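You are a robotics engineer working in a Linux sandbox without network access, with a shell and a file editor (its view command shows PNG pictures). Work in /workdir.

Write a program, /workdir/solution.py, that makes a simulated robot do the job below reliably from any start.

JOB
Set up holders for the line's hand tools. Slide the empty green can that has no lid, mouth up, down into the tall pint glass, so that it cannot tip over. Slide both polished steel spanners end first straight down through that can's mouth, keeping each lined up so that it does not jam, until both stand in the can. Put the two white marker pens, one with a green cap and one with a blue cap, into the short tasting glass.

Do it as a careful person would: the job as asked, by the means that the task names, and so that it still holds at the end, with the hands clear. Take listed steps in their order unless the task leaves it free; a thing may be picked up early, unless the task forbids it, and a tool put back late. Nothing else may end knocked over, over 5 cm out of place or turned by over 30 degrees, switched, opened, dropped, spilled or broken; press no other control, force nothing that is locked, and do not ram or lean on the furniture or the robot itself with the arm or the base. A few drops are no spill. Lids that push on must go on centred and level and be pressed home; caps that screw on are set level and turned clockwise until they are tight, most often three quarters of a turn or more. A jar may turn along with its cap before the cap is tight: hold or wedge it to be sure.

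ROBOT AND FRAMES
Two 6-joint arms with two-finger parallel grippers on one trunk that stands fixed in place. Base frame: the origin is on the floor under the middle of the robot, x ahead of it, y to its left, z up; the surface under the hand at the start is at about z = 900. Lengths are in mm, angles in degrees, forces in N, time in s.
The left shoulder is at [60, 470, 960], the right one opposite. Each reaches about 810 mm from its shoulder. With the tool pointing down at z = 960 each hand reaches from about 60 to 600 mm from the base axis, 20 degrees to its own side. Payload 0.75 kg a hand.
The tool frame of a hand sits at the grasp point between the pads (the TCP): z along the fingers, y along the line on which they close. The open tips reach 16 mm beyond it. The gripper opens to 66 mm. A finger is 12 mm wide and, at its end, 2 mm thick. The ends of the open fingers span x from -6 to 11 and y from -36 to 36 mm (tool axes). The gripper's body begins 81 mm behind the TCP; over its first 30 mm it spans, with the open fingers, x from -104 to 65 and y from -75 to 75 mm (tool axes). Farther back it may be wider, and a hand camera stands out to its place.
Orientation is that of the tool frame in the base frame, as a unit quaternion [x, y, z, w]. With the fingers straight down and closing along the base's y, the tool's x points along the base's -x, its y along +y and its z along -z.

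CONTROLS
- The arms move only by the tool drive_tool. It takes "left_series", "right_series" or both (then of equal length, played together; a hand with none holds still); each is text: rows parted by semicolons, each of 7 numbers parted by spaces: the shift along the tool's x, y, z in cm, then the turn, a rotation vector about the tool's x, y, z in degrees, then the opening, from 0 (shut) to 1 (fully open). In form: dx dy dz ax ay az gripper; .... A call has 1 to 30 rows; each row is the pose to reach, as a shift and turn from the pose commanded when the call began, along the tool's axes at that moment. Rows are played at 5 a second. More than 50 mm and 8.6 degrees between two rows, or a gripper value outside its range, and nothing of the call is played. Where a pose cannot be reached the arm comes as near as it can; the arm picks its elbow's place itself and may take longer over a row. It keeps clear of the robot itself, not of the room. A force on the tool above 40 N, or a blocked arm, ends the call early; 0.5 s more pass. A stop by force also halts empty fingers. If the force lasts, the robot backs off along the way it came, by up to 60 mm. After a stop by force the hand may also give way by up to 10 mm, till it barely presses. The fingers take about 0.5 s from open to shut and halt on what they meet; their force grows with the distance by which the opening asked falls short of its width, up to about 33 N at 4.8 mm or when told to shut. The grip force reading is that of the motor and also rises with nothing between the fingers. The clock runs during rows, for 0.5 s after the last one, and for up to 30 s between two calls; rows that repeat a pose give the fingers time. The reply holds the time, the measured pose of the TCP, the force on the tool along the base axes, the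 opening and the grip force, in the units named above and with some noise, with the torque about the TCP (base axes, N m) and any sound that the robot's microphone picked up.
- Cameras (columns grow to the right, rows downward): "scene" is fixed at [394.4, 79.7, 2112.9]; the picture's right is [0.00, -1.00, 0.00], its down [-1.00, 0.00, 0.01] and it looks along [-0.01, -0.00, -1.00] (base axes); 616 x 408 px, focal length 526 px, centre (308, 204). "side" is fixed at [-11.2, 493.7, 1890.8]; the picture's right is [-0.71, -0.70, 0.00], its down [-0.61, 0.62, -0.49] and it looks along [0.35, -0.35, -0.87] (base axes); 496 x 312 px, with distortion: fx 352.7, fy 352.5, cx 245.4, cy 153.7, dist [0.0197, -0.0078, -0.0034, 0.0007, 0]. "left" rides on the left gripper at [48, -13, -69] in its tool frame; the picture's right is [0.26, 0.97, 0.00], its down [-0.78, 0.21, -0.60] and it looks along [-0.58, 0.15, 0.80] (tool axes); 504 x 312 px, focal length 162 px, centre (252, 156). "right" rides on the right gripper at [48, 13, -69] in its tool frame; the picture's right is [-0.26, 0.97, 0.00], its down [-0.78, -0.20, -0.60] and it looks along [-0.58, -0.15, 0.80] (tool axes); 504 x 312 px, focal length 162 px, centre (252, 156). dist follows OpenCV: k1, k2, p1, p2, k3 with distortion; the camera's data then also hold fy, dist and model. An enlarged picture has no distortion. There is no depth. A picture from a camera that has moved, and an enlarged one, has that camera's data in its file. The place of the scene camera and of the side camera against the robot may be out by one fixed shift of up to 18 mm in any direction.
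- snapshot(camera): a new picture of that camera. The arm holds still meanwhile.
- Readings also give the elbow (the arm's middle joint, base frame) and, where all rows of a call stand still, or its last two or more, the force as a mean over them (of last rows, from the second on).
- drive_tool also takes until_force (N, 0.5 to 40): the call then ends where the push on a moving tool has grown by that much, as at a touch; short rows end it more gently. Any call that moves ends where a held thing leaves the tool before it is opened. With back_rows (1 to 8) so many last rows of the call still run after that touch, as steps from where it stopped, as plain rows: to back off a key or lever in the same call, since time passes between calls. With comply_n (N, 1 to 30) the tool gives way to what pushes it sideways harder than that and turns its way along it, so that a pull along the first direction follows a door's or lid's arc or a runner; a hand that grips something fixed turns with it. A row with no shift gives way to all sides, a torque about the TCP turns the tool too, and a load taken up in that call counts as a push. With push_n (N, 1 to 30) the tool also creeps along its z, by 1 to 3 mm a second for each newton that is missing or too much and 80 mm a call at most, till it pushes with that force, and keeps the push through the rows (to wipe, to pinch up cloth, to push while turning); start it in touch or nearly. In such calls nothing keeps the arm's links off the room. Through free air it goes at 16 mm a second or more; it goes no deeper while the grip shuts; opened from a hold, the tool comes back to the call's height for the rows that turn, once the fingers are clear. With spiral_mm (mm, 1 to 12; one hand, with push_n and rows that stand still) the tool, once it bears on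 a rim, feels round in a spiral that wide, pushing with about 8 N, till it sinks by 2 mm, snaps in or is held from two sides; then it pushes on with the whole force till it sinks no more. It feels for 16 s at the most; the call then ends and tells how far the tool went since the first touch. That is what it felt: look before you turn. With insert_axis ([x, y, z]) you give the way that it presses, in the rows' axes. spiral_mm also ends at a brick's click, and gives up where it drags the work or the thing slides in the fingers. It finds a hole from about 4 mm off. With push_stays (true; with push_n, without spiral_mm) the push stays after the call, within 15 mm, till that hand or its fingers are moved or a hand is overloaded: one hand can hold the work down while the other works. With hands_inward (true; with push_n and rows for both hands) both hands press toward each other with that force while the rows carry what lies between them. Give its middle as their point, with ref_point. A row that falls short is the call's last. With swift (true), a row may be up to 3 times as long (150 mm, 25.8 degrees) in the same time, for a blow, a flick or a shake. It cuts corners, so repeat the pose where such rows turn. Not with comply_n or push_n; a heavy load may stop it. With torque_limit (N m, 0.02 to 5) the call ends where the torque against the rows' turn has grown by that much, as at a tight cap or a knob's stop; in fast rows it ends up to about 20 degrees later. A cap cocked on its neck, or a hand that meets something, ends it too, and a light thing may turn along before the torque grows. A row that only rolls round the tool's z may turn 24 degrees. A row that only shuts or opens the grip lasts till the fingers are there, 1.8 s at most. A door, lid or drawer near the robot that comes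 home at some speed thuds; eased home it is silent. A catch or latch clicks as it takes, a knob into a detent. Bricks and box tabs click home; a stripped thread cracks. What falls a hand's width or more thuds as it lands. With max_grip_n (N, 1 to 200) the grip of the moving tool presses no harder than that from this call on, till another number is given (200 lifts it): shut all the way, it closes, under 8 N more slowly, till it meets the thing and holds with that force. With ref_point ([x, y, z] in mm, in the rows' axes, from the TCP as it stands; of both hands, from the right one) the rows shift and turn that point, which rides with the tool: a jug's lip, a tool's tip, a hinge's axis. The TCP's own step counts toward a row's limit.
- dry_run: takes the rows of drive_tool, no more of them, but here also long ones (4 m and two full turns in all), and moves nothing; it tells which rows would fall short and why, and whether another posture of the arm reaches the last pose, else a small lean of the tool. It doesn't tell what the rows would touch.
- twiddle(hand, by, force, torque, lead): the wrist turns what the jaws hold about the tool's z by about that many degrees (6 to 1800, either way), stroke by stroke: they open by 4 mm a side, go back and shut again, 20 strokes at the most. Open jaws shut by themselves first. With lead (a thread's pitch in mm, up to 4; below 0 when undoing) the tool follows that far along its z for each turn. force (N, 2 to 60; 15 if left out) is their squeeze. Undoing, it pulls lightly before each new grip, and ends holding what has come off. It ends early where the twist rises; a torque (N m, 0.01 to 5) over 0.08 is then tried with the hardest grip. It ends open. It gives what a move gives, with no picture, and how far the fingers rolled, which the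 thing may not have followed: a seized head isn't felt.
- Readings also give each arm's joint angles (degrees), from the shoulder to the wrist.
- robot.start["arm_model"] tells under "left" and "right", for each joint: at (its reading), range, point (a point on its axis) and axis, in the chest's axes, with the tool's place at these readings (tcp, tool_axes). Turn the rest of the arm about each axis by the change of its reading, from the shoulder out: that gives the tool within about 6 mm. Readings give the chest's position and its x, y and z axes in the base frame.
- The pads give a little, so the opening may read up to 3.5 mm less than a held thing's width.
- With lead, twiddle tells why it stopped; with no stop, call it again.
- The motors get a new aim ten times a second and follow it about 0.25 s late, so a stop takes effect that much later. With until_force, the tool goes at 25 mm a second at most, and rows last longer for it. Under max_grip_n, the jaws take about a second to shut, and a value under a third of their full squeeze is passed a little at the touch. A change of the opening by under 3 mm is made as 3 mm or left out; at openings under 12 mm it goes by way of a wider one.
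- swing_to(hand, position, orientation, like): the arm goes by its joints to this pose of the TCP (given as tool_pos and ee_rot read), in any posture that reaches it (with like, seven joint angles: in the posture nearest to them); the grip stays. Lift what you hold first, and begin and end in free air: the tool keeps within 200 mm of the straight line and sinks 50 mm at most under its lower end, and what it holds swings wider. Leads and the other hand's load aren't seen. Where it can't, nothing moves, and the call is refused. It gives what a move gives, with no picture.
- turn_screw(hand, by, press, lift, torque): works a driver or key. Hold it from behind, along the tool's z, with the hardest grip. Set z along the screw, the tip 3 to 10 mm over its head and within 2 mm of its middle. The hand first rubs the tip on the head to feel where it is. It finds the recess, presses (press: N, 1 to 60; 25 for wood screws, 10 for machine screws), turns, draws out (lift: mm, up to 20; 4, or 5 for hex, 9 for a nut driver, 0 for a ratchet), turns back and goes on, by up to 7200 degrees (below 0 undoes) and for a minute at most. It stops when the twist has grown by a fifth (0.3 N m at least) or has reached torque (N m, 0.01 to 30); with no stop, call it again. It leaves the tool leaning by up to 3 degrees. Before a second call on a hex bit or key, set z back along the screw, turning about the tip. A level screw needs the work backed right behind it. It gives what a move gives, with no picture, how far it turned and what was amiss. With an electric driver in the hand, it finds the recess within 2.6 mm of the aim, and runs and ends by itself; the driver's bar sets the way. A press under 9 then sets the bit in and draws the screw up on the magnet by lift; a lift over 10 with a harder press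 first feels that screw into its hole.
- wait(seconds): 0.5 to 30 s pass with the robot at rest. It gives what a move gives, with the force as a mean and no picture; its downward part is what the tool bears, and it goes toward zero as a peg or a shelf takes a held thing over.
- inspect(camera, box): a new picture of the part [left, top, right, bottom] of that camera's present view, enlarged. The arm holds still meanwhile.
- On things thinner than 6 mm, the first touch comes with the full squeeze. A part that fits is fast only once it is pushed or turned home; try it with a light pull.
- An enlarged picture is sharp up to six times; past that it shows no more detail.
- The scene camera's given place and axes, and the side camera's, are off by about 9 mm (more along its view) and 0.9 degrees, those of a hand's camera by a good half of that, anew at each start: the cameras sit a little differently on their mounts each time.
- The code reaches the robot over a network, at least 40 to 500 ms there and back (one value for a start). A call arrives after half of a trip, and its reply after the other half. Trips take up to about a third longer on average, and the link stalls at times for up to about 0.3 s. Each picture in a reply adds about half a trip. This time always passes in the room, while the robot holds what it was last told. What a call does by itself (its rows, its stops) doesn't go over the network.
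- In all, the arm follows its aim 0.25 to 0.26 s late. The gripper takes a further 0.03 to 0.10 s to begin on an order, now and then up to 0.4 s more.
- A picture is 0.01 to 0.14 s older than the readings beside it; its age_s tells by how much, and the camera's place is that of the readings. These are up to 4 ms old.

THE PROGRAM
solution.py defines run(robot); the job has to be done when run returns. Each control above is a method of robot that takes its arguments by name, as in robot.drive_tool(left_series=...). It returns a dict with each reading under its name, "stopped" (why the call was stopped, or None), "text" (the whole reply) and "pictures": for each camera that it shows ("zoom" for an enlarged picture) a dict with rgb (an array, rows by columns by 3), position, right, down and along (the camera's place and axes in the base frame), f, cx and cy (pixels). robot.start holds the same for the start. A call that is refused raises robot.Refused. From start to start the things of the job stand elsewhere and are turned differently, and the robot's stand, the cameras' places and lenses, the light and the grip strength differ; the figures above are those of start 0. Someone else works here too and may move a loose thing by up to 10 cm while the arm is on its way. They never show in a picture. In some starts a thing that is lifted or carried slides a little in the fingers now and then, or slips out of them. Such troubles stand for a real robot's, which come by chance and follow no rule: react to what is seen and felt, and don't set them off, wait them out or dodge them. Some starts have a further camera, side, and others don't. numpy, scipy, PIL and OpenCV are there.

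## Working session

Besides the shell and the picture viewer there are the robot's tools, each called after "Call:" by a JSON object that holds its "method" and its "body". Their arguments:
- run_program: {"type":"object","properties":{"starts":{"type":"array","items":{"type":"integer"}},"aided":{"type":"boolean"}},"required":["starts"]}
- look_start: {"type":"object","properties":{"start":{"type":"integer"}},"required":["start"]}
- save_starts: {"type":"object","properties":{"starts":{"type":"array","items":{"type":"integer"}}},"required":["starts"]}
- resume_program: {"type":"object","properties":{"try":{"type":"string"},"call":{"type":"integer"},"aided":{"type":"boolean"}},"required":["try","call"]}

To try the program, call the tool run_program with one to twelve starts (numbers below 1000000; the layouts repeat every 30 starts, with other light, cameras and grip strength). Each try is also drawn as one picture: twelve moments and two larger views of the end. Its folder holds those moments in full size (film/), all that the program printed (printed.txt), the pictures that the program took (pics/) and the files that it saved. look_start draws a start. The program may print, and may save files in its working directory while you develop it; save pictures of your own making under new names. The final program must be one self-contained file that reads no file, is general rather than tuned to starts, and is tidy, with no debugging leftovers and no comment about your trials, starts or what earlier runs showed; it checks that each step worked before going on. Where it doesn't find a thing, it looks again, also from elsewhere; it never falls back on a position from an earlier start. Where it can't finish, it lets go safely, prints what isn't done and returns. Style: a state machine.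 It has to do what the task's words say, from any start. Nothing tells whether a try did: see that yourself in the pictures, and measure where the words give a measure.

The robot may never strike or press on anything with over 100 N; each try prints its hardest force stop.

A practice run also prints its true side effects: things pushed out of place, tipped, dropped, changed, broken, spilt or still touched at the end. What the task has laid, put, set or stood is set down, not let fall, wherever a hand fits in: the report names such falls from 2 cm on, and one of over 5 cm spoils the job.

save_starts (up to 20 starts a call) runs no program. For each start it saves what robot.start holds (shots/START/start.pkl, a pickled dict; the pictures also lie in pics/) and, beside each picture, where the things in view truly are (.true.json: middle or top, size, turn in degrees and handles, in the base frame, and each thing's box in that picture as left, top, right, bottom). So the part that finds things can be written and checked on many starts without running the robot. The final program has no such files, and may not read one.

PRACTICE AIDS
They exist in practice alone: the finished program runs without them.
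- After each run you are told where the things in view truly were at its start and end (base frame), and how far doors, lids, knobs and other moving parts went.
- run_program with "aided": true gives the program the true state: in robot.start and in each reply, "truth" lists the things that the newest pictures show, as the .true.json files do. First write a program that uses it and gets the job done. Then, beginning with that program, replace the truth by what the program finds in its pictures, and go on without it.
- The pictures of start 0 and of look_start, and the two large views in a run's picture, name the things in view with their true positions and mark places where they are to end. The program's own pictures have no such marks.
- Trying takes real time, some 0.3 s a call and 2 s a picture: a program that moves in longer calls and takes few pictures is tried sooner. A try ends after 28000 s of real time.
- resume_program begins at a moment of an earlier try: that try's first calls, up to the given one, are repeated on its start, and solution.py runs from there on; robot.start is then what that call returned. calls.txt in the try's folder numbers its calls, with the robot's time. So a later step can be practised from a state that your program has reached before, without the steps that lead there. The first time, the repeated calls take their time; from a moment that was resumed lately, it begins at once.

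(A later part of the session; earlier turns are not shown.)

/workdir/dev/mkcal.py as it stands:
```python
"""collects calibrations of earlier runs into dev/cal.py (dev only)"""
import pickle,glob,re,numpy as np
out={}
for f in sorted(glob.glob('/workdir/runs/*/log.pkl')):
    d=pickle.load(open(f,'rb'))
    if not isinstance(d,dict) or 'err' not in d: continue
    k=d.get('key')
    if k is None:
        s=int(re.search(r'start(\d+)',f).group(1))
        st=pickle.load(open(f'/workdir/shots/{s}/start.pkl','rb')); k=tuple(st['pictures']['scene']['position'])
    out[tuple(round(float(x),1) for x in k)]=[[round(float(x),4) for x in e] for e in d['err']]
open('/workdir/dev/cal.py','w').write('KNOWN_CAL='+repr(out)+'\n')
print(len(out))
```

```bash
cd /workdir && python3 dev/mkcal.py; python3 dev/rep.py '031_*'; wc -l src/*.py
```

```text
41
031_start29 gauge [3.2 0.9 0. ] aligns 12 picks 6 | ['done', 'clock 841 real 827']
     225 436.9 sight [36] NONE spanner
     226 436.9 sight [37] NONE spanner
     226 436.9 PRINT approach: the spanner is no longer where it was
031_start32 gauge [-3.9 -0.2  0.2] aligns 7 picks 3 | ['not done: 1 spanner(s) not in the can; 2 pen(s) not in the tasting glass', 'clock 447 real 503']
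     165 290.0 sight_held [24, 25, 26, 27] spa m[0.57, 0.38, 0.35, 0.1] d[10.1 -8.4 -3.8] a8 true-est [-5.8 -2.7 4.4] tilt 100
     174 300.7 sight_held [28, 29, 30, 31] spa m[0.55, 0.27, 0.28, 0.45] d[ 9.2 -9.2 -2.1] a8 true-est [-5.4 -1.6 1. ] tilt 91
     184 312.8 sight_held [32, 33, 34, 35] spa m[0.62, 0.39, 0.17, 0.42] d[ 8.5 -9. -2.1] a8 true-est [-4.8 -2.2 1.2] tilt 91
     242 418.2 sight_held [43, 44, 45, 46] spa m[0.64, 0.41, 0.66, 0.38] d[ 40. -25.5 15.2] a37 true-est [-4.9 -0.1 0.3] tilt 128
     242 418.2 PRINT spanner: it takes another way in
     242 418.2 PRINT carry: held like this, the spanner cannot be got into the can
     246 427.5 PRINT set_down: no clear route for the left arm
     248 430.3 PRINT set_down: no clear route for the left arm
     250 433.1 PRINT set_down: no clear route for the left arm
     252 435.9 PRINT set_down: no clear route for the left arm
     254 438.6 PRINT set_down: no clear route for the left arm
     254 438.6 PRINT finish: no clear route for the left arm
     256 446.9 PRINT not done: 1 spanner(s) not in the can; 2 pen(s) not in the tasting glass
031_start34 gauge [5.6 1.2 0.6] aligns 14 picks 6 | ['done', 'clock 813 real 821']
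     171 315.0 sight_held [24, 25, 26, 27] spa m[0.54, 0.23, 0.29, 0.45] d[ 7.2 -9.1 -0.7] a8 true-est [4. 0.7 0.7] tilt 105
     181 328.6 sight_held [28, 29, 30, 31] spa m[0.52, 0.25, 0.19, 0.49] d[ 7.1 -9.3 -3.4] a8 true-est [3. 1.2 1.3] tilt 96
     191 341.6 sight_held [32, 33, 34, 35] spa m[0.6, 0.34, 0.14, 0.47] d[ 7.5 -9.1 -2.8] a8 true-est [3.7 0.9 1.1] tilt 96
     208 374.4 INSERT lags [-3, 0, -3, -3, -3, -5, -7, -5, -8, -9, -2, -4, -4, -4, -3, -5, -5] op 18.1 miss [ 0.7 -2.8 -4.7]
     234 416.9 sight [40] NONE spanner
     240 427.4 STOP drive_tool stopped in row 5 (left hand): the held thing left the tool; the commanded pose is now the measured one
     240 427.4 PRINT grasp: the left arm was stopped: stopped in row 5 (left hand): the held thing left the tool; the commanded pose is now the measured one
     296 516.7 sight_held [55, 56, 57, 58] spa m[0.75, 0.57, 0.23, 0.27] d[ 7.5 -1.2 1.8] a6 true-est [ 4.5 0.7 -0.7] tilt 94
031_start38 gauge [-1.2  6.6 -0.2] aligns 19 picks 9 | ['done', 'clock 1072 real 1085']
     172 282.8 sight_held [24, 25, 26, 27] spa m[0.71, 0.56, 0.38, 0.34] d[ 8.4 1. -3.8] a5 true-est [-2.1 5.7 -1.6] tilt 97
     182 294.8 sight_held [28, 29, 30, 31] spa m[0.7, 0.52, 0.44, 0.26] d[ 7.8 1.4 -5.1] a5 true-est [-2.4 6.4 -1.1] tilt 91
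     192 306.6 sight_held [32, 33, 34, 35] spa m[0.68, 0.51, 0.4, 0.28] d[ 7.7 1. -4.9] a5 true-est [-1.4 6.1 -0.6] tilt 91
     255 417.7 sight_held [43, 44, 45, 46] spa m[0.73, 0.56, 0.55, 0.51] d[13.6 -6. 6.7] a13 true-est [-2.8 6.1 -1.1] tilt 113
     255 417.7 PRINT spanner: it takes another way in
     255 417.7 PRINT carry: held like this, the spanner cannot be got into the can
     303 513.3 sight_held [52, 53, 54, 55] spa m[0.71, 0.52, 0.52, 0.57] d[21.6 -9.4 9.1] a19 true-est [-3.2 6.4 0.6] tilt 119
     303 513.3 PRINT spanner: it takes another way in
     303 513.3 PRINT carry: held like this, the spanner cannot be got into the can
     353 613.7 sight_held [61, 62, 63, 64] spa m[0.69, 0.51, 0.57, 0.45] d[ 34.6 -15.5 21.4] a34 true-est [-3.2 6.3 0.6] tilt 134
     353 613.7 PRINT spanner: it takes another way in
     353 613.7 PRINT carry: held like this, the spanner cannot be got into the can
     390 687.6 PRINT grasp: the fingers shut to 0 mm, which is no good grip on the spanner
     432 761.7 sight_held [73, 74, 75, 76] spa m[0.68, 0.6, 0.52, 0.58] d[13.5 -5.5 5.9] a11 true-est [-2.7 5.7 -0.7] tilt 111
     432 761.7 PRINT spanner: it takes another way in
     443 773.2 sight_held [79, 80, 81, 82] spa m[0.49, 0.49, 0.47, 0.63] d[15.2 -5.6 1.6] a11 true-est [-3.7 6. 2.8] tilt 105
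     450 780.2 sight_held [83, 84, 85, 86] spa m[0.52, 0.5, 0.36, 0.65] d[13.6 -5.1 3.3] a10 true-est [-2.5 5.6 0.9] tilt 104
     457 788.1 sight_held [87, 88, 89, 90] spa m[0.6, 0.48, 0.39, 0.65] d[13.9 -4.9 2.3] a10 true-est [-2.5 5.1 0.3] tilt 101
     474 818.6 INSERT lags [-2, -1, -3, -6, -5, -4, -5, -3, -9, -5, -4, -4, -5, -3, -2, -1, -3] op 18.2 miss [ 1.1 0. -2.9]
031_start41 gauge [-1.7 -2.1  0. ] aligns 10 picks 10 | ['not done: 2 spanner(s) not in the can; 1 pen(s) not in the tasting glass', 'clock 864 real 895']
     178 309.1 PRINT spanner: it met something on its way down
     180 312.8 INSERT lags [-4, -9, -6, -4] op 17.9 miss [ 1. -1.7 -3.8]
     223 379.2 PRINT spanner: it is not seen in its holder
     244 406.4 SEARCH 
     248 419.2 sight [46] NONE spanner
     249 419.2 sight [47] NONE spanner
     249 419.2 PRINT approach: the spanner is no longer where it was
     273 452.1 SEARCH 
     277 464.8 sight [50] NONE spanner
     278 464.8 sight [51] NONE spanner
     278 464.8 PRINT approach: the spanner is no longer where it was
     302 497.1 SEARCH 
     306 510.1 sight [54] NONE spanner
     307 510.1 sight [55] NONE spanner
     307 510.1 PRINT approach: the spanner is no longer where it was
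     331 542.8 SEARCH 
     335 555.5 sight [58] NONE spanner
     336 555.5 sight [59] NONE spanner
     336 555.5 PRINT approach: the spanner is no longer where it was
     360 588.2 SEARCH 
     364 600.8 sight [62] NONE spanner
     365 600.8 sight [63] NONE spanner
     365 600.8 PRINT approach: the spanner is no longer where it was
     389 633.7 SEARCH 
     393 647.1 sight [66] NONE spanner
     394 647.1 sight [67] NONE spanner
     394 647.1 PRINT approach: the spanner is no longer where it was
     418 680.6 SEARCH 
     422 693.6 sight [70] NONE spanner
     423 693.6 sight [71] NONE spanner
     423 693.6 PRINT approach: the spanner is no longer where it was
     447 726.3 SEARCH 
     528 863.5 SEARCH 
     528 863.5 PRINT not done: 2 spanner(s) not in the can; 1 pen(s) not in the tasting glass
031_start42 gauge [-2.   5.1  0. ] aligns 17 picks 5 | ['done', 'clock 802 real 806']
031_start44 gauge [ 5.5 -0.4  0.4] aligns 14 picks 5 | ['done', 'clock 824 real 821']
031_start47 gauge [0.3 0.4 0.4] aligns 15 picks 5 | ['done', 'clock 749 real 780']
     199 352.9 INSERT lags [1, 4, 3, 4, 1, -4, 1, 1, -7, -9, 1, 1, 2, -1, 0, -1, 1] op 17.9 miss [ 0.2 -1.6 1.4]
031_start51 gauge [1.2 0.2 0.2] aligns 16 picks 5 | ['done', 'clock 674 real 720']
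     131 203.8 INSERT lags [-7, -2, -1, 2, -2, -1, -3, -3, -1, -4, -4, -4] op 58.3 miss [ 1.5 -0.4 -4.2]
     178 279.5 sight_held [28, 29, 30, 31] spa m[0.78, 0.54, 0.18, 0.22] d[-7.6 6.3 -2.9] a4 true-est [ 1.3 -0.2 -0.3] tilt 93
     186 287.7 sight_held [32, 33, 34, 35] spa m[0.76, 0.55, 0.13, 0.32] d[-7.8 5.2 -2.1] a4 true-est [ 1.4 0.5 -1.3] tilt 96
     195 297.3 sight_held [36, 37, 38, 39] spa m[0.75, 0.55, 0.22, 0.16] d[-7.6 6.2 -1.6] a5 true-est [ 1.1 -0.2 -1. ] tilt 95
     289 439.4 INSERT lags [1, 2, -2, -4, -2, -2, -4, -3, -5, -3, -4, -4, -4, -4, -4, -6, -7, -2] op 28.6 miss [ 0.2 -0.6 -2.3]
031_start53 gauge [1.1 1.1 0.5] aligns 15 picks 5 | ['done', 'clock 702 real 743']
031_start55 gauge [ 1.7 -5.5  0.5] aligns 14 picks 5 | ['done', 'clock 661 real 710']
     199 305.9 INSERT lags [-3, -4, -5, -6, -6, -5, -5, -5, -3, -6, -5, -6, -5, -6, -6, -6, -7, -4] op 18.2 miss [-0.3 -0.2 -3.6]
031_start58 gauge [0.9 0.6 0. ] aligns 15 picks 5 | ['done', 'clock 707 real 724']
     126 208.5 INSERT lags [0, -1, -4, -3, -4, -6, -5, -6, -6, -5, -5, -7, -1] op 58.7 miss [-0.3 -1. -1.4]
   15 src/00_head.py
  145 src/10_geometry.py
  244 src/20_arm.py
  187 src/30_cameras.py
  151 src/40_things.py
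  270 src/50_vision.py
  236 src/55_bench.py
  305 src/60_planner.py
  402 src/80_job.py
 1955 total
```

```bash
cd /workdir && cat src/80_job.py
```

```text
# ------------------------------------------------------------------ the job

State = enum.Enum("State", "CALIBRATE SURVEY SEARCH PEER CHOOSE APPROACH GRASP CARRY ALIGN INSERT RELEASE "
                           "VERIFY RECOVER SET_DOWN FINISH DONE")
MOST_ATTEMPTS = 8       # picks for the things of one kind
MOST_RETRIES = 5        # new goes at its holder with a thing in hand


class Job:
    """The state machine: each state is the method of its name, and returns the next state."""

    def __init__(self, robot):
        self.arms = [Arm(robot, name) for name in ("left", "right")]
        self.cameras = Cameras(robot, self.arms)
        self.bench = Bench()
        self.planner = Planner(self.arms, self.bench)
        self.worker, self.watcher = self.arms
        self.thing = self.pick = self.put = None    # the thing being moved, as it lay, and the plans for it
        self.detour = None                          # change of frame to a handier place, if it is first to go there
        self.seat = self.hold = None                # the hold as it was made, and as last seen; None with an empty hand
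        self.way_out = []                           # poses by which the worker gets back into free air
        self.lookouts = []                          # headings from which the watcher has looked at this thing
        self.backdrops = []                         # the holder without this thing, seen by the watcher and from overhead
        self.attempts = collections.Counter()
        self.retries = self.setbacks = 0
        self.calibrated, self.given_up = False, []

    def step(self, state):
        try:
            return getattr(self, state.name.lower())()
        except (Trouble, self.cameras.robot.Refused) as trouble:
            print(f"{state.name.lower()}: {trouble}")
            self.setbacks += 1
            return State.RECOVER if self.setbacks < 6 else State.FINISH

    # helpers

    @property
    def handling(self):
        return HANDLING[self.thing.kind]

    @property
    def grip(self):
        return self.handling.grips[self.pick.hold.top]

    @property
    def holder(self):
        return self.bench.holder_for(self.thing.kind)

    @property
    def held(self):
        return self.hold.thing.moved(self.worker.pose)

    def other(self, arm):
        return self.arms[1 - self.arms.index(arm)]

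    def travel(self, arm, goal):
        """Takes an arm to a posture, clear of the things and of the other arm."""
        other = self.other(arm)
        hold = self.hold if arm is self.worker else None
        if np.abs(goal - arm.goal).max() > 0.01:
            avoid = arm_points(other, other.q, riders(None if hold else self.hold))
            arm.swing(self.planner.route(arm, goal, hold, avoid), 0.55 if hold else 1.0)
            arm.rest()

    def go_home(self):
        for arm in sorted(self.arms, key=lambda arm: arm is self.worker):
            self.travel(arm, arm.home)

    def leave(self):
        """Takes the worker along its way out."""
        while self.way_out:
            self.worker.glide(self.way_out.pop(0), step=8)

    def let_go(self, width):
        self.hold, self.worker.load = None, 0.0
        self.worker.set_grip(width)
        if self.worker.opening < width - 6:
            raise Trouble("the fingers did not open")

    def check_hold(self):
        if self.worker.opening < 0.5 * self.grip.widths[0]:
            raise Trouble(f"the {self.thing.kind.name} has slipped out of the fingers")

    def update_hold(self, views):
        """Measures how the thing sits in the fingers, by the worker's camera and some views; tells whether it can."""
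        arm = self.worker
        views = [*views, self.cameras.close_up(self.held.around(20), arm)]
        arm.wait()
        self.check_hold()
        thing = self.seat.thing.moved(arm.pose)
        grip = pose(place(thing.frame, self.grip.spot), axes_along(thing.axis, arm.pose[:3, 2]))
        seen = sight_held(thing, grip, views, [self.holder])
        if seen:
            self.hold = Hold(seen, arm.pose, self.hold.top)
        return seen is not None

    def plan_put(self, like=None):
        return self.planner.put_for(self.worker, self.hold, self.holder, self.bench.inside(self.thing.kind), like)

    def look_at_holder(self):
        """Views of the holder's mouth and of the room for the thing above it: the watcher's, and from overhead."""
        mouth = self.holder.end()
        span = np.vstack([mouth - 20 * UP + 48 * CUBE, mouth + (self.thing.kind.length + 45) * UP + 30 * CUBE])
        return [self.cameras.close_up(span, camera) for camera in (self.watcher, None)]

    def try_again(self, state, reason):
        print(f"{self.thing.kind.name}: {reason}")
        self.retries += 1
        self.leave()
        return state if self.retries <= MOST_RETRIES else State.SET_DOWN

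    # states

    def calibrate(self):
        """Both hands look at the bench from several postures, to learn where they truly are."""
        overview, glimpses = self.cameras.overview(), []
        for outward in (0, 8, -8):
            for arm in self.arms:
                for q in CALIBRATION_POSTURES + [outward, 0, 0, 0, 0, 0]:
                    arm.swing([q])
                    arm.rest()
                    glimpses.append(self.cameras.glimpse(arm))
                arm.swing([arm.home])
            good = [arm for arm, _, _ in self.cameras.calibrate(overview, glimpses)]
            if min(map(good.count, self.arms)) >= 5:
                self.calibrated = True
                return State.SURVEY
        print("the hands' cameras could not be matched with the overhead camera")
        return State.FINISH

    def survey(self):
        """With both arms at home, finds all things from overhead."""
        self.go_home()
        view = self.cameras.overview()
        self.bench.recheck(view)
        self.bench.search(view, self.bench.missing() + [SPANNER, PEN])
        self.bench.note_clutter(view)
        return State.PEER if self.bench.missing() == self.given_up or not self.bench.missing() else State.SEARCH

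    def search(self):
        """Looks for what is missing: from overhead with an arm moved aside, and through that arm's camera."""
        for arm in self.arms:
            for q in SEARCH_POSTURES:
                for camera in (arm, None):
                    if self.bench.missing():
                        self.travel(arm, q)
                        self.bench.search(self.cameras.overview(camera), self.bench.missing())
            self.travel(arm, arm.home)
        self.given_up = self.bench.missing()
        return State.PEER

    def peer(self):
        """The two ends of a lying can look alike from overhead: a hand's camera tells the dark mouth from the bottom."""
        can = next((can for can in self.bench.of(CAN) if not can.upright), None)
        if can is None:
            return State.CHOOSE
        for arm, sign in sorted(itertools.product(self.arms, (1, -1)),
                                key=lambda way: angle_between(way[0].shoulder - can.centre, way[1] * can.axis)):
            other = self.other(arm)
            avoid = arm_points(other, other.q, riders())
            self.travel(arm, self.planner.lookout(arm, can.end(sign), [bearing(-sign * can.axis)], avoid))
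            shade = end_shade(Look(self.cameras.close_up(can.around(15), arm)), can, sign)
            self.travel(arm, arm.home)
            if shade is not None:
                if (shade < 0.5) != (sign > 0):
                    self.bench.replace(can, Thing(CAN, can.frame @ pose(axes=turn(UP, 180))))
                break
        return State.CHOOSE

    def choose(self):
        """Takes the next thing in the job's order, and plans its transfer."""
        for kind in HOLDER_FOR:
            holder = self.bench.holder_for(kind)
            if holder is None or self.attempts[kind] >= MOST_ATTEMPTS or (kind is SPANNER and not self.bench.inside(CAN)):
                continue
            self.planner.blocked_lanes = []
            plans = [(*self.planner.transfer(thing, holder, self.bench.inside(kind)), thing) for thing in self.bench.waiting(kind)]
            self.pick, cost, self.thing = min(plans, key=lambda plan: plan[1], default=(None, 0, None))
            pick, self.detour = self.planner.relocation(self.thing, holder, self.bench.inside(kind)) if cost > HARD else (None, None)
            self.pick = pick or self.pick
            if self.pick:
                self.worker, self.watcher = self.pick.arm, self.other(self.pick.arm)
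                self.attempts[kind] += 1
                self.retries = self.setbacks = 0
                self.put, self.lookouts = None, []
                return State.APPROACH
        return State.FINISH

    def approach(self):
        """Brings the open fingers round the thing, checking its place before each move."""
        arm, kind = self.worker, self.thing.kind
        self.travel(arm, self.pick.hover)
        arm.grip = self.pick.width / 66
        for station, step, within in ((1, 12, 1.2), (2, 4, 3.6 if kind is SPANNER else 1.2)):
            for camera in (None, arm) if kind is CAN else (arm, None):
                seen = self.bench.confirm(self.thing, [self.cameras.close_up(self.thing.around(12), camera)])
                if seen:
                    break
            else:
                self.bench.replace(self.thing)
                raise Trouble(f"the {kind.name} is no longer where it was")
            self.pick = self.pick.moved(seen.frame @ inverse(self.thing.frame))
            self.thing = seen
            arm.glide(self.pick.way[station - 1], step=4)
            self.way_out = self.pick.way[station - 1::-1]
            arm.glide(self.pick.way[station], step=step)
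            arm.settle(within, TIP, 5 if station == 1 else 2)
        if kind is SPANNER:         # the fingertips rest on the bench
            arm.let_be()
            arm.rest()
        return State.GRASP

    def grasp(self):
        """Shuts the fingers, lifts the thing, and checks by the opening that they hold it."""
        arm, kind = self.worker, self.thing.kind
        arm.set_grip(0, self.handling.force)
        if not self.grip.widths[0] < arm.opening < self.grip.widths[1]:
            self.planner.failed_grips[kind, self.pick.hold.top] += 1
            raise Trouble(f"the fingers shut to {arm.opening:.0f} mm, which is no good grip on the {kind.name}")
        self.seat = self.hold = Hold(self.pick.hold.thing.moved(self.pick.way[-1]), arm.pose, self.pick.hold.top)
        arm.load = self.handling.mass
        self.bench.take(self.thing)
        self.way_out = [self.pick.lift]
        self.leave()
        self.check_hold()
        if self.detour is None:
            return State.CARRY
        self.thing, self.pick = self.thing.moved(self.detour), self.pick.moved(self.detour)
        return State.SET_DOWN

    def carry(self):
        """Takes the other hand to where it sees the holder from the side, and then the thing upright over the holder."""
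        self.put = self.plan_put()
        if self.put is None:
            raise Trouble(f"held like this, the {self.thing.kind.name} cannot be got into the {self.holder.kind.name}")
        postures = [*np.linspace(self.worker.q, self.put.path[0], 6), *self.put.path]
        avoid = np.vstack([arm_points(self.worker, q, riders(self.hold)) for q in postures])
        across = self.put.yaw + np.array([-75, 75])
        self.travel(self.watcher, self.planner.lookout(self.watcher, self.holder.end() + 55 * UP, across, avoid, self.lookouts))
        self.lookouts.append(bearing(self.holder.end() - self.watcher.eye_frame[:3, 3]))
        self.watcher.wait(1.0)
        self.backdrops = self.look_at_holder()
        for view in self.backdrops:
            view.screens.append(self.held.around(15))
        if not self.bench.confirm(self.holder, self.backdrops, doubt=0.2 if self.retries else 0.0):
            self.find_holder()
            return self.try_again(State.CARRY, "its holder is not where it was")
        self.travel(self.worker, self.put.path[0])
        return State.ALIGN

    def align(self):
        """Measures thing and holder together and corrects, first well above the mouth and then just over it."""
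        arm, station, planned = self.worker, 0, self.put
        for within in np.linspace(3, 5, 8):
            views = self.look_at_holder()
            if not self.update_hold([changes(views[0], self.backdrops[0]), *views]):
                return self.try_again(State.CARRY, "it is not seen in the fingers")
            if not self.bench.confirm(self.holder, views, [self.held], doubt=0.2):
                self.find_holder()
                return self.try_again(State.CARRY, "its holder is not where it was")
            put = self.plan_put(planned)
            if put is None or put.cost > planned.cost + 8:
                return self.try_again(State.CARRY, "it takes another way in")
            self.put, wanted = put, self.hold.thing.moved(put.way[station])
            off = np.linalg.norm((wanted.foot - self.held.foot) * [1, 1, 0.3])
            if off < within and angle_between(wanted.axis, self.held.axis) < within:
                if station == 1:
                    return State.INSERT
                station = 1
            elif off > 9:
                station = 0
                rise = max(0, (self.hold.thing.moved(put.way[0]).foot - self.held.foot)[2])
                arm.glide(shifted(arm.pose, rise * UP), step=6)
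            if station == 0 and np.abs(put.path[0] - arm.q).max() > 30:
                self.travel(arm, put.path[0])
            arm.glide(put.way[station], step=6)
            self.way_out = self.put.way[:1]
            arm.settle(1.5, self.hold.foot)
        return self.try_again(State.CARRY, "it does not come into line")

    def find_holder(self):
        """Looks for the holder round where it was."""
        holder = self.holder
        around = holder.centre + [150, 150, 80] * CUBE
        self.bench.replace(holder)
        for camera in (None, self.watcher):
            self.bench.search(self.cameras.close_up(around, camera), [holder.kind])
            if self.holder:
                return
        self.bench.replace(None, holder)
        raise Trouble(f"the {holder.kind.name} is not to be seen")

    def insert(self):
        """Slides the thing down in short moves, and backs out if the hand stays behind."""
        arm, way = self.worker, self.put.way
        slack = 0.0     # how far friction alone holds the hand back
        for leg, stride in ((1, 8), (2, 12)):
            count = math.ceil(np.linalg.norm(way[leg + 1][:3, 3] - way[leg][:3, 3]) / stride)
            for i in range(count):
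                arm.glide(blend(way[leg], way[leg + 1], (i + 1) / count), step=4)
                self.check_hold()
                lag, depth = -arm.miss(self.hold.foot)[2], (self.holder.end() - self.held.foot)[2]
                if depth < -6:
                    slack = min(max(slack, lag), 6)
                if lag > (14 if depth > 15 else 8 + slack):
                    self.planner.blocked_lanes.append(self.put.lane)
                    self.way_out = way[leg::-1]
                    return self.try_again(State.CARRY, "it met something on its way down")
        if lag > 6:
            arm.glide(shifted(arm.pose, -3 * UP))
        return State.RELEASE

    def release(self):
        """Opens the fingers, raises them off the thing, and draws them back."""
        clear = shifted(self.worker.pose, (50 if self.thing.kind is CAN else 35) * UP)
        self.way_out = [clear, shifted(clear, 45 * heading(self.put.yaw + 180) + 20 * UP)]
        self.bench.put_in(self.hold.thing.moved(self.put.way[-1]))
        self.let_go(self.put.width)
        self.leave()
        self.worker.grip = 1.0
        return State.VERIFY

    def verify(self):
        """With the worker out of the way, looks whether the thing stands in its holder."""
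        kind = self.thing.kind
        *earlier, expected = self.bench.inside(kind)
        self.travel(self.worker, self.worker.home)
        views = self.look_at_holder()
        if kind is CAN:
            if not self.bench.confirm(expected, views):
                self.bench.replace(expected)
        elif holder := self.bench.confirm(self.holder, views):
            if kind is PEN:
                self.bench.stow(PEN, {pen.colour: pen for pen in earlier + pens_in(holder, views)}.values())
            else:
                self.bench.stow(SPANNER, earlier)
                if any(has_arrived(holder, *pair) for pair in zip(views, self.backdrops)):
                    self.bench.put_in(expected if earlier else spanner_in(holder, views, expected))
        if len(self.bench.inside(kind)) <= len(earlier):
            print(f"{kind.name}: it is not seen in its holder")
        return State.SURVEY

    def recover(self):
        """Gets the worker back into free air. A thing that it still holds is to be put back."""
        for arm in self.arms:
            arm.wait()
            if arm.lost:
                arm.take_stock()
        if not self.calibrated:
            return State.CALIBRATE
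        if self.hold and self.worker.opening > 0.5 * self.grip.widths[0]:
            self.leave()
            return State.SET_DOWN
        if self.hold and self.put and np.linalg.norm((self.held.foot - self.holder.end())[:2]) < self.holder.kind.bore:
            return State.RELEASE        # it has slipped out right over its holder
        if self.worker.grip == 0:
            self.let_go(self.pick.width)
        self.leave()
        self.worker.grip = 1.0
        return State.SURVEY

    def set_down(self):
        """Puts the thing on the bench: back where it was taken from, or at the end of its detour."""
        arm = self.worker
        self.travel(self.watcher, self.watcher.home)
        down = self.thing.frame @ inverse(self.hold.thing.frame)
        down = shifted(down, max(0, TABLE - place(down, finger_points(arm.opening))[:, 2].min()) * UP)
        lift = (self.pick.lift - self.pick.way[-1])[:3, 3]
        for down in (down, self.pick.way[-1]):
            over = arm.posture(shifted(down, lift), margin=1.0)
            if over is not None and arm.through(over, [down], 20, margin=1.0):
                break
        else:
            raise Trouble(f"there is no way to put the {self.thing.kind.name} down")
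        self.travel(arm, over)
        self.way_out = [shifted(down, lift)]
        arm.glide(down, step=6)
        self.way_out = [down @ inverse(self.pick.way[-1]) @ at for at in self.pick.way[1::-1]]
        self.let_go(self.pick.width)
        self.bench.replace(None, self.thing)
        self.leave()
        arm.grip = 1.0
        return State.SURVEY

    def finish(self):
        """Clears the hands, and tells what is not done."""
        for action in [self.set_down, self.go_home] if self.hold else [self.go_home]:
            try:
                action()
            except (Trouble, self.cameras.robot.Refused) as trouble:
                print(f"finish: {trouble}")
        undone = [f"{COUNT[kind] - len(self.bench.inside(kind))} {kind.name}(s) not in the {holder.name}"
                  for kind, holder in HOLDER_FOR.items() if len(self.bench.inside(kind)) < COUNT[kind]]
        print("not done: " + "; ".join(undone) if undone else "done")
        return State.DONE


def run(robot):
    job, state = Job(robot), State.CALIBRATE
    while state is not State.DONE:
        state = job.step(state)
```

```bash
cd /workdir && cat src/60_planner.py
```

```text
# ---------------------------------------------------------------- planning

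@dataclass(frozen=True)
class Handling:
    """How a kind of thing is gripped and which way it takes into its holder."""
    grips: dict         # by the end that is to be on top
    force: float
    mass: float
    stance: tuple = (0, 0)  # of the first in its holder: how far its foot is set aside, and its lean to that side
    lanes: tuple = ()       # how far from the holder's axis the second may go down
    spread: float = 0.0     # how much farther out its foot goes on the way


@dataclass(frozen=True)
class Grip:
    spot: tuple         # on the thing
    widths: tuple       # between these the opening shows a good grip
    before: float       # the opening before the grip
    after: float        # the opening that lets the thing go beside another


HANDLING = {
    CAN: Handling({1: Grip((42, 0, 0), (54, 64.5), 66, 66)}, 4.5, 0.02),
    SPANNER: Handling({-1: Grip((-74.5, 0, 0), (16, 22), 40, 33), 1: Grip((71.5, 1.6, 0), (25, 32), 50, 44)},
                      200, 0.08, (-3, 8.5), (6, 11), 8),
    PEN: Handling({top: Grip((46 * top, 0, 0), (13, 21), 38, 32) for top in (-1, 1)}, 20, 0.02, (7, 11), (13, 19)),
}
HOVER, ABOVE, ENTRY = 65.0, 32.0, 8.0
EASY, HARD = 12.0, 35.0     # costs of a transfer


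@dataclass
class Pick:
    cost: float
    way: list               # poses: hover, near, grasp
    lift: np.ndarray        # pose
    width: float
    hold: Hold
    arm: Arm = None
    hover: np.ndarray = None    # posture

    def moved(self, frame):
        return replace(self, way=[frame @ at for at in self.way], lift=frame @ self.lift)


@dataclass
class Put:
    yaw: float
    lane: np.ndarray        # offset from the holder's axis
    width: float            # the opening that lets the thing go
    way: list = None        # poses: above, entry, half way, end
    path: list = None       # postures along it
    drop: float = 0.0       # what the thing then lacks of the floor
    cost: float = 0.0


def straddle(spot, axes, width, clear, most=math.inf):
    """The pose of fingers round a spot, with their tips that clear of the bench; and how far past the spot the tips are."""
    tips = np.array([(x, y * (width / 2 + 2.5), TIP_Z) for x in TIP_EDGES for y in (-1, 1)]) - TIP
    depth = min(most, (spot[2] - TABLE - clear + (tips @ axes[2]).min()) / -axes[2, 2])
    return pose(spot - axes @ (TIP - depth * UP), axes), depth


def rod_picks(thing, inward):
    """Ways to take a lying spanner or pen from above, near one of its ends."""
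    rolls = (0, -8, 8, -16, 16) if thing.kind is PEN else (0,)
    for top, flip, tilt, roll, skew in itertools.product((-1, 1), (0, 180), range(-32, 41, 8), rolls, (0, -8, 8)):
        grip = HANDLING[thing.kind].grips[top]
        spot = place(thing.frame, grip.spot)
        yaw = bearing(-top * thing.axis) + skew
        axes = turn(heading(yaw), roll) @ tool_axes(yaw, tilt, 180 + flip)
        width = grip.before - 7 * (abs(roll) > 10)
        grasp, _ = straddle(spot, axes, width, 1.0 if thing.kind is PEN else -2.0)
        hold = Hold(thing.moved(pose(spot, turn(UP, skew)) @ pose(-spot)), grasp, top)
        cost = flip / 120 + (tilt / 24) ** 2 + (roll / 10) ** 2 + abs(skew) / 5
        for back in (0, 30):
            hover = shifted(grasp, HOVER * UP + back * inward)
            yield Pick(cost + back / 60, [hover, shifted(grasp, 20 * UP), grasp], hover, width, hold)


def lying_can_picks(can, inward):
    """Ways to take a lying can from above, where the bench backs it while the fingertips pass."""
    for under, flip, tilt, roll in itertools.product((28, 77, 120), (0, 180), range(-56, 57, 8), (0, -12, 12, -22, 22, -32, 32)):
        yaw = bearing(-can.axis)
        axes = turn(can.axis, roll) @ tool_axes(yaw, tilt, 180 + flip)
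        grasp, depth = straddle(can.end() - under * can.axis, axes, 66, 3.0, 24)
        near = shifted(grasp, (depth + 25) * (turn(can.axis, roll) @ UP))
        lift = shifted(grasp, HOVER * UP + 30 * inward)
        cost = abs(under - 28) / 50 + flip / 120 + (tilt / 24) ** 2 + (roll / 12) ** 2
        yield Pick(cost, [shifted(near, 35 * UP + 20 * inward), near, grasp], lift, 66.0, Hold(can, grasp, 1))


def standing_can_picks(can, inward):
    """Ways to take a standing can by its body. The gap is wide enough only deep in the fingers, so they come over its top."""
    for off, side, pitch in itertools.product(range(-45, 46, 15), (1, 0), (74, 82, 90, 98)):
        front = heading(bearing(-inward) + off)
        axes = tool_axes(bearing(front), pitch, 0 if side else 180)
        edge = axes @ [-EDGE_SLOPES[side], 0, 1]
        corner = can.end() - 35 * UP + 31 * edge / (edge @ front)
        grasp = pose(corner - axes @ [TIP_EDGES[side], 0, TIP_Z], axes)
        near = shifted(grasp, 48 * UP)
        cost = abs(off) / 30 + (1 - side) * 2 + ((pitch - 86) / 10) ** 2
        yield Pick(cost, [shifted(near, -85 * front), near, grasp], shifted(grasp, HOVER * UP), 66.0, Hold(can, grasp, 1))


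class Planner:
    """Chooses grips, ways into holders, places to watch from and routes."""

    def __init__(self, arms, bench):
        self.arms, self.bench = arms, bench
        self.blocked_lanes = []                     # where the thing in hand has met something on its way down
        self.failed_grips = collections.Counter()   # by kind and end

    def clearance(self, points, ignore=()):
        near = [thing.distance(points).min() for thing in self.bench.things if thing not in ignore]
        return min(near + [points[:, 2].min() - TABLE])

    def rate(self, pick, arm, thing):
        """Fills in how an arm does a pick and what that adds to its cost; tells whether it can."""
        hover, near, grasp = pick.way
        q = arm.posture(grasp)
        back = q is not None and arm.through(q, [near, hover], 40)
        up = back and arm.through(q, [pick.lift], 40)
        if not up:
            return False
        fingers = np.vstack([place(at, finger_points(pick.width)) for at in np.linspace(near, grasp, 6)])
        room = min([other.distance(fingers).min() for other in self.bench.things if other is not thing] + [99])
        points = np.vstack([arm_points(arm, p, HAND_BODY) for p in [q] + back + up])
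        space = self.clearance(np.vstack([points, place(hover, finger_points(66))]))
        pick.arm, pick.hover = arm, back[-1]
        pick.cost += (1.5 * max(arm.strain(q), arm.strain(back[0])) + 0.3 * arm.strain(pick.hover)
                      + max(0, (12 - room) / 4) ** 2 + max(0, (25 - space) / 10) ** 2 + self.bench.risk(points)
                      + self.failed_grips[thing.kind, pick.hold.top] ** 2)
        return room > 3 and space > 7

    def picks(self, thing):
        """The picks that one arm or the other can do, the cheapest first."""
        ways = rod_picks if thing.kind is not CAN else standing_can_picks if thing.upright else lying_can_picks
        waiting = [(pick, arm) for arm in self.arms for pick in ways(thing, heading(bearing(arm.shoulder - thing.centre)))]
        rated = []
        for pick, arm in sorted(waiting, key=lambda entry: entry[0].cost):
            while rated and rated[0].cost <= pick.cost:
                yield rated.pop(0)
            if self.rate(pick, arm, thing):
                bisect.insort(rated, pick, key=lambda pick: pick.cost)
        yield from rated

    def lane(self, hold, holder, inside, yaw):
        """The offset from a holder's axis at which a held thing best passes the rim and what stands in it."""
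        handling, floor = HANDLING[hold.thing.kind], holder.kind.length - holder.kind.floor
        tool = hold.tool_pose(holder.end(), holder.axis, yaw)
        skin = hold.thing.moved(tool).skin()
        foot = skin[(skin - holder.end()) @ holder.axis < 5]
        fingers = place(tool, finger_points(handling.grips[hold.top].after)) - floor * holder.axis
        swept = np.vstack([fingers] + [foot - depth * holder.axis for depth in np.linspace(-30, floor, 14)])
        leeway = 0.06 * np.maximum(holder.end()[2] - swept[:, 2], 0)    # deep down a touch does no harm
        lanes = np.array([reach * heading(way) for reach in handling.lanes for way in range(0, 360, 20)])
        room = np.min([(thing.distance(swept + lanes[:, None]) + leeway).min(1) for thing in inside], axis=0)
        rim = holder.kind.bore - 2 - np.linalg.norm(foot + lanes[:, None] - holder.end(), axis=2).max(1)
        tried = sum(8 * (np.linalg.norm(lanes - lane, axis=1) < 9) for lane in self.blocked_lanes)
        return lanes[np.argmax(np.minimum(room, rim) + 0.2 * room - tried)]

    def way_in(self, arm, hold, holder, inside, put, tilt):
        """A put with the poses that take a held thing from above a holder down to its floor, or None."""
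        kind, handling = hold.thing.kind, HANDLING[hold.thing.kind]
        inward = heading(bearing(arm.shoulder - holder.centre))
        side = unit(put.lane) if inside else heading(put.yaw + (90 * arm.side if kind is PEN else 0))

        def station(depth, aside=0.0, lean=0.0, tilt=0.0):
            up = unit(holder.axis + side * math.tan(math.radians(lean)) + inward * math.tan(math.radians(tilt)))
            return hold.tool_pose(holder.end() - depth * holder.axis + put.lane + aside * side, up, put.yaw)

        floor = holder.kind.length - holder.kind.floor
        aside, lean = handling.stance
        if inside:
            widest = np.linalg.norm((hold.thing.moved(station(0)).skin() - holder.end())[:, :2], axis=1).max()
            aside = np.clip(holder.kind.bore + 3 - widest, 0, handling.spread)
            lean = -math.degrees(aside / floor)
        dip = kind.radius * math.sin(math.radians(tilt))
        over = max([ABOVE] + [thing.top[2] - holder.end()[2] + 22 for thing in inside])
        way = [station(-over - dip, tilt=1.3 * tilt), station(-ENTRY - dip, tilt=tilt), station(0.45 * floor, aside / 2, lean / 2)]
        fingers = np.vstack([finger_points(width) for width in np.linspace(handling.grips[hold.top].widths[0] + 2, put.width, 3)])
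        for drop in range(0, 44, 2):
            end = station(floor - drop, aside, lean)
            points = place(end, fingers)
            if min(thing.distance(points).min() for thing in [holder, *inside]) > 3:
                return replace(put, way=way + [end], drop=drop)
        return None

    def put_for(self, arm, hold, holder, inside, like=None):
        """The best way for a held thing into a holder, or None; like is a put whose heading and lane are to stay."""
        radial = bearing(holder.centre - arm.shoulder)
        yaws = [like.yaw] if like else radial + np.array([0, -12, 12, -24, 24, -40, 40, -60, 60])
        best, after = None, HANDLING[hold.thing.kind].grips[hold.top].after
        for cost, yaw, tilt in sorted((abs(yaw - radial) / 25 + (tilt / 4) ** 2, yaw, tilt)
                                      for yaw in yaws for tilt in (0, 4, 8, 12, 17)):
            if best and cost >= best.cost:
                break
            put = like or (Put(yaw, self.lane(hold, holder, inside, yaw), after) if inside else Put(yaw, np.zeros(3), max(after, 58)))
            put = self.way_in(arm, hold, holder, inside, put, tilt)
            q = arm.posture(put.way[0]) if put else None
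            path = q is not None and arm.through(q, put.way[1:], 35)
            if not path:
                continue
            points = np.vstack([arm_points(arm, p, HAND_BODY) for p in path])
            space = self.clearance(points)
            cost += (put.drop / 8 + max(0, (put.drop - 8) / 2) ** 2 + max(map(arm.strain, path))
                     + 0.3 * arm.strain(q) + max(0, (25 - space) / 10) ** 2 + self.bench.risk(points))
            if space > 7 and (best is None or cost < best.cost):
                best = replace(put, path=[q] + path, cost=cost)
        return best

    def transfer(self, thing, holder, inside):
        """The best pick from which the thing can go straight into the holder, and its cost."""
        best, lowest, puts = None, math.inf, {}
        for pick in self.picks(thing):
            if pick.cost >= lowest:
                break
            key = (pick.arm.name, pick.hold.top, *np.round(pick.hold.up[[0, 2]], 1), round(np.linalg.norm(pick.hold.foot) / 30))
            if key not in puts:
                puts[key] = self.put_for(pick.arm, pick.hold, holder, inside)
            if puts[key] and pick.cost + puts[key].cost < lowest:
                best, lowest = pick, pick.cost + puts[key].cost
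        return best, lowest

    def relocation(self, thing, holder, inside):
        """A pick, and the change of frame that puts the thing where it has an easy transfer; or None twice."""
        picks = list(self.picks(thing))
        picks = [pick for arm in self.arms for pick in [pick for pick in picks if pick.arm is arm][:6]]
        shoulder = min((arm.shoulder for arm in self.arms), key=lambda shoulder: np.linalg.norm(shoulder - holder.centre))
        spots = [spot for spot in level_grid((340, -320), (560, 330), 40.0, thing.centre[2]).reshape(-1, 3)
                 if np.linalg.norm(spot - shoulder) < (680 if thing.upright else 520)]
        others = [other for other in self.bench.things if other is not thing]
        planner = Planner(self.arms, copy.copy(self.bench))

        def way_to(spot):
            for off in (0, -30, 30, -60, 60, -90, 90, -120, 120, -150, 150, 180):
                frame = pose(spot, turn(UP, bearing(shoulder - spot) + off - bearing(thing.axis))) @ pose(-thing.centre)
                there = thing.moved(frame)
                if there.skin()[:, 0].min() > 300 and min(other.distance(there.skin()).min() for other in others) > 25:
                    planner.bench.free = [there if other is thing else other for other in self.bench.free]
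                    for pick in sorted(picks, key=lambda pick: pick.cost):
                        if planner.rate(pick.moved(frame), pick.arm, there):
                            return planner.transfer(there, holder, inside)[1], pick, frame
            return math.inf, None, None

        best = (HARD, None, None)
        for spot in sorted(spots, key=lambda spot: np.linalg.norm(spot - thing.centre)):
            best = min(best, way_to(spot), key=lambda way: way[0])
            if best[0] < EASY:
                break
        return best[1:]

    def lookout(self, arm, target, headings, avoid, spare=()):
        """A posture from which a hand's camera sees a point from the side, near one of some headings."""
        radial = bearing(target - arm.shoulder)
        eye = (arm.camera @ nudge(arm.errors[12:]))[:3, 3]
        options = []
        for off, dip, distance, roll in itertools.product(range(-45, 46, 15), (12, 22, 32), range(240, 521, 40), (-90, 90)):
            yaw = radial + off
            cost = distance / 50 + min(wrap(yaw - wanted) ** 2 for wanted in headings) / 400 + ((dip - 24) / 12) ** 2
            options.append((cost + sum(3 * (abs(wrap(yaw - used)) < 12) for used in spare), yaw, dip, distance, roll))
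        best, lowest = arm.home, math.inf
        for cost, yaw, dip, distance, roll in sorted(options):
            if cost >= lowest:
                break
            sight = tool_axes(yaw, 90 - dip, roll)
            axes = sight @ turn(EY, 12)
            q = arm.posture(pose(target - distance * sight[:, 2] - axes @ eye, axes))
            if q is None:
                continue
            points = arm_points(arm, q, riders())
            line = target - np.outer(np.arange(90, distance, 20), sight[:, 2])
            gap = np.linalg.norm(points[:, None] - avoid, axis=2).min() if len(avoid) else 999
            total = cost + 0.3 * arm.strain(q) + self.bench.risk(points) + 5 * (self.clearance(line) < 25)
            if self.clearance(points) > 45 and gap > 90 and total < lowest:
                best, lowest = q, total
        return best

    def route(self, arm, goal, hold=None, avoid=()):
        """Postures by which an arm gets to a goal, lifted as far as it takes to keep well clear."""
        riding = riders(hold)

        def leg(a, b):
            count = max(2, math.ceil(np.abs((b - a) / [3, 3, 3, 8, 6, 10]).max()))
            danger = 0.0
            for share in np.arange(1, count + 1) / count:
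                points = arm_points(arm, a + (b - a) * share, riding)
                space = self.clearance(points)
                if len(avoid):
                    space = min(space, np.linalg.norm(points[:, None] - avoid, axis=2).min() - 30)
                danger += max(0, (55 - space) / 25) ** 2 + 1000 * (space < 5) + self.bench.risk(points)
            return danger

        lifts = [np.array([0, -back, bend, 0, 0, 0]) for back, bend in ((0, 0), (8, 0), (16, 0), (28, 0), (20, 12), (36, 18))]
        starts = [(leg(arm.q, arm.q + lift) if lift.any() else 0, arm.q + lift) for lift in lifts]
        ends = [(leg(goal + lift, goal) if lift.any() else 0, goal + lift) for lift in lifts]
        routes = [(up + leg(a, b) + down + (arm.q - a + goal - b)[1] / 16, [a, b, goal])
                  for (up, a), (down, b) in itertools.product(starts, ends) if min(a[1], b[1]) > arm.limits[1, 0] + 5]
        danger, stops = min(routes, key=lambda route: route[0])
        if danger >= 1000:
            raise Trouble(f"no clear route for the {arm.name} arm")
        return [b for a, b in zip([arm.q] + stops, stops) if np.abs(b - a).max() > 0.01]
```

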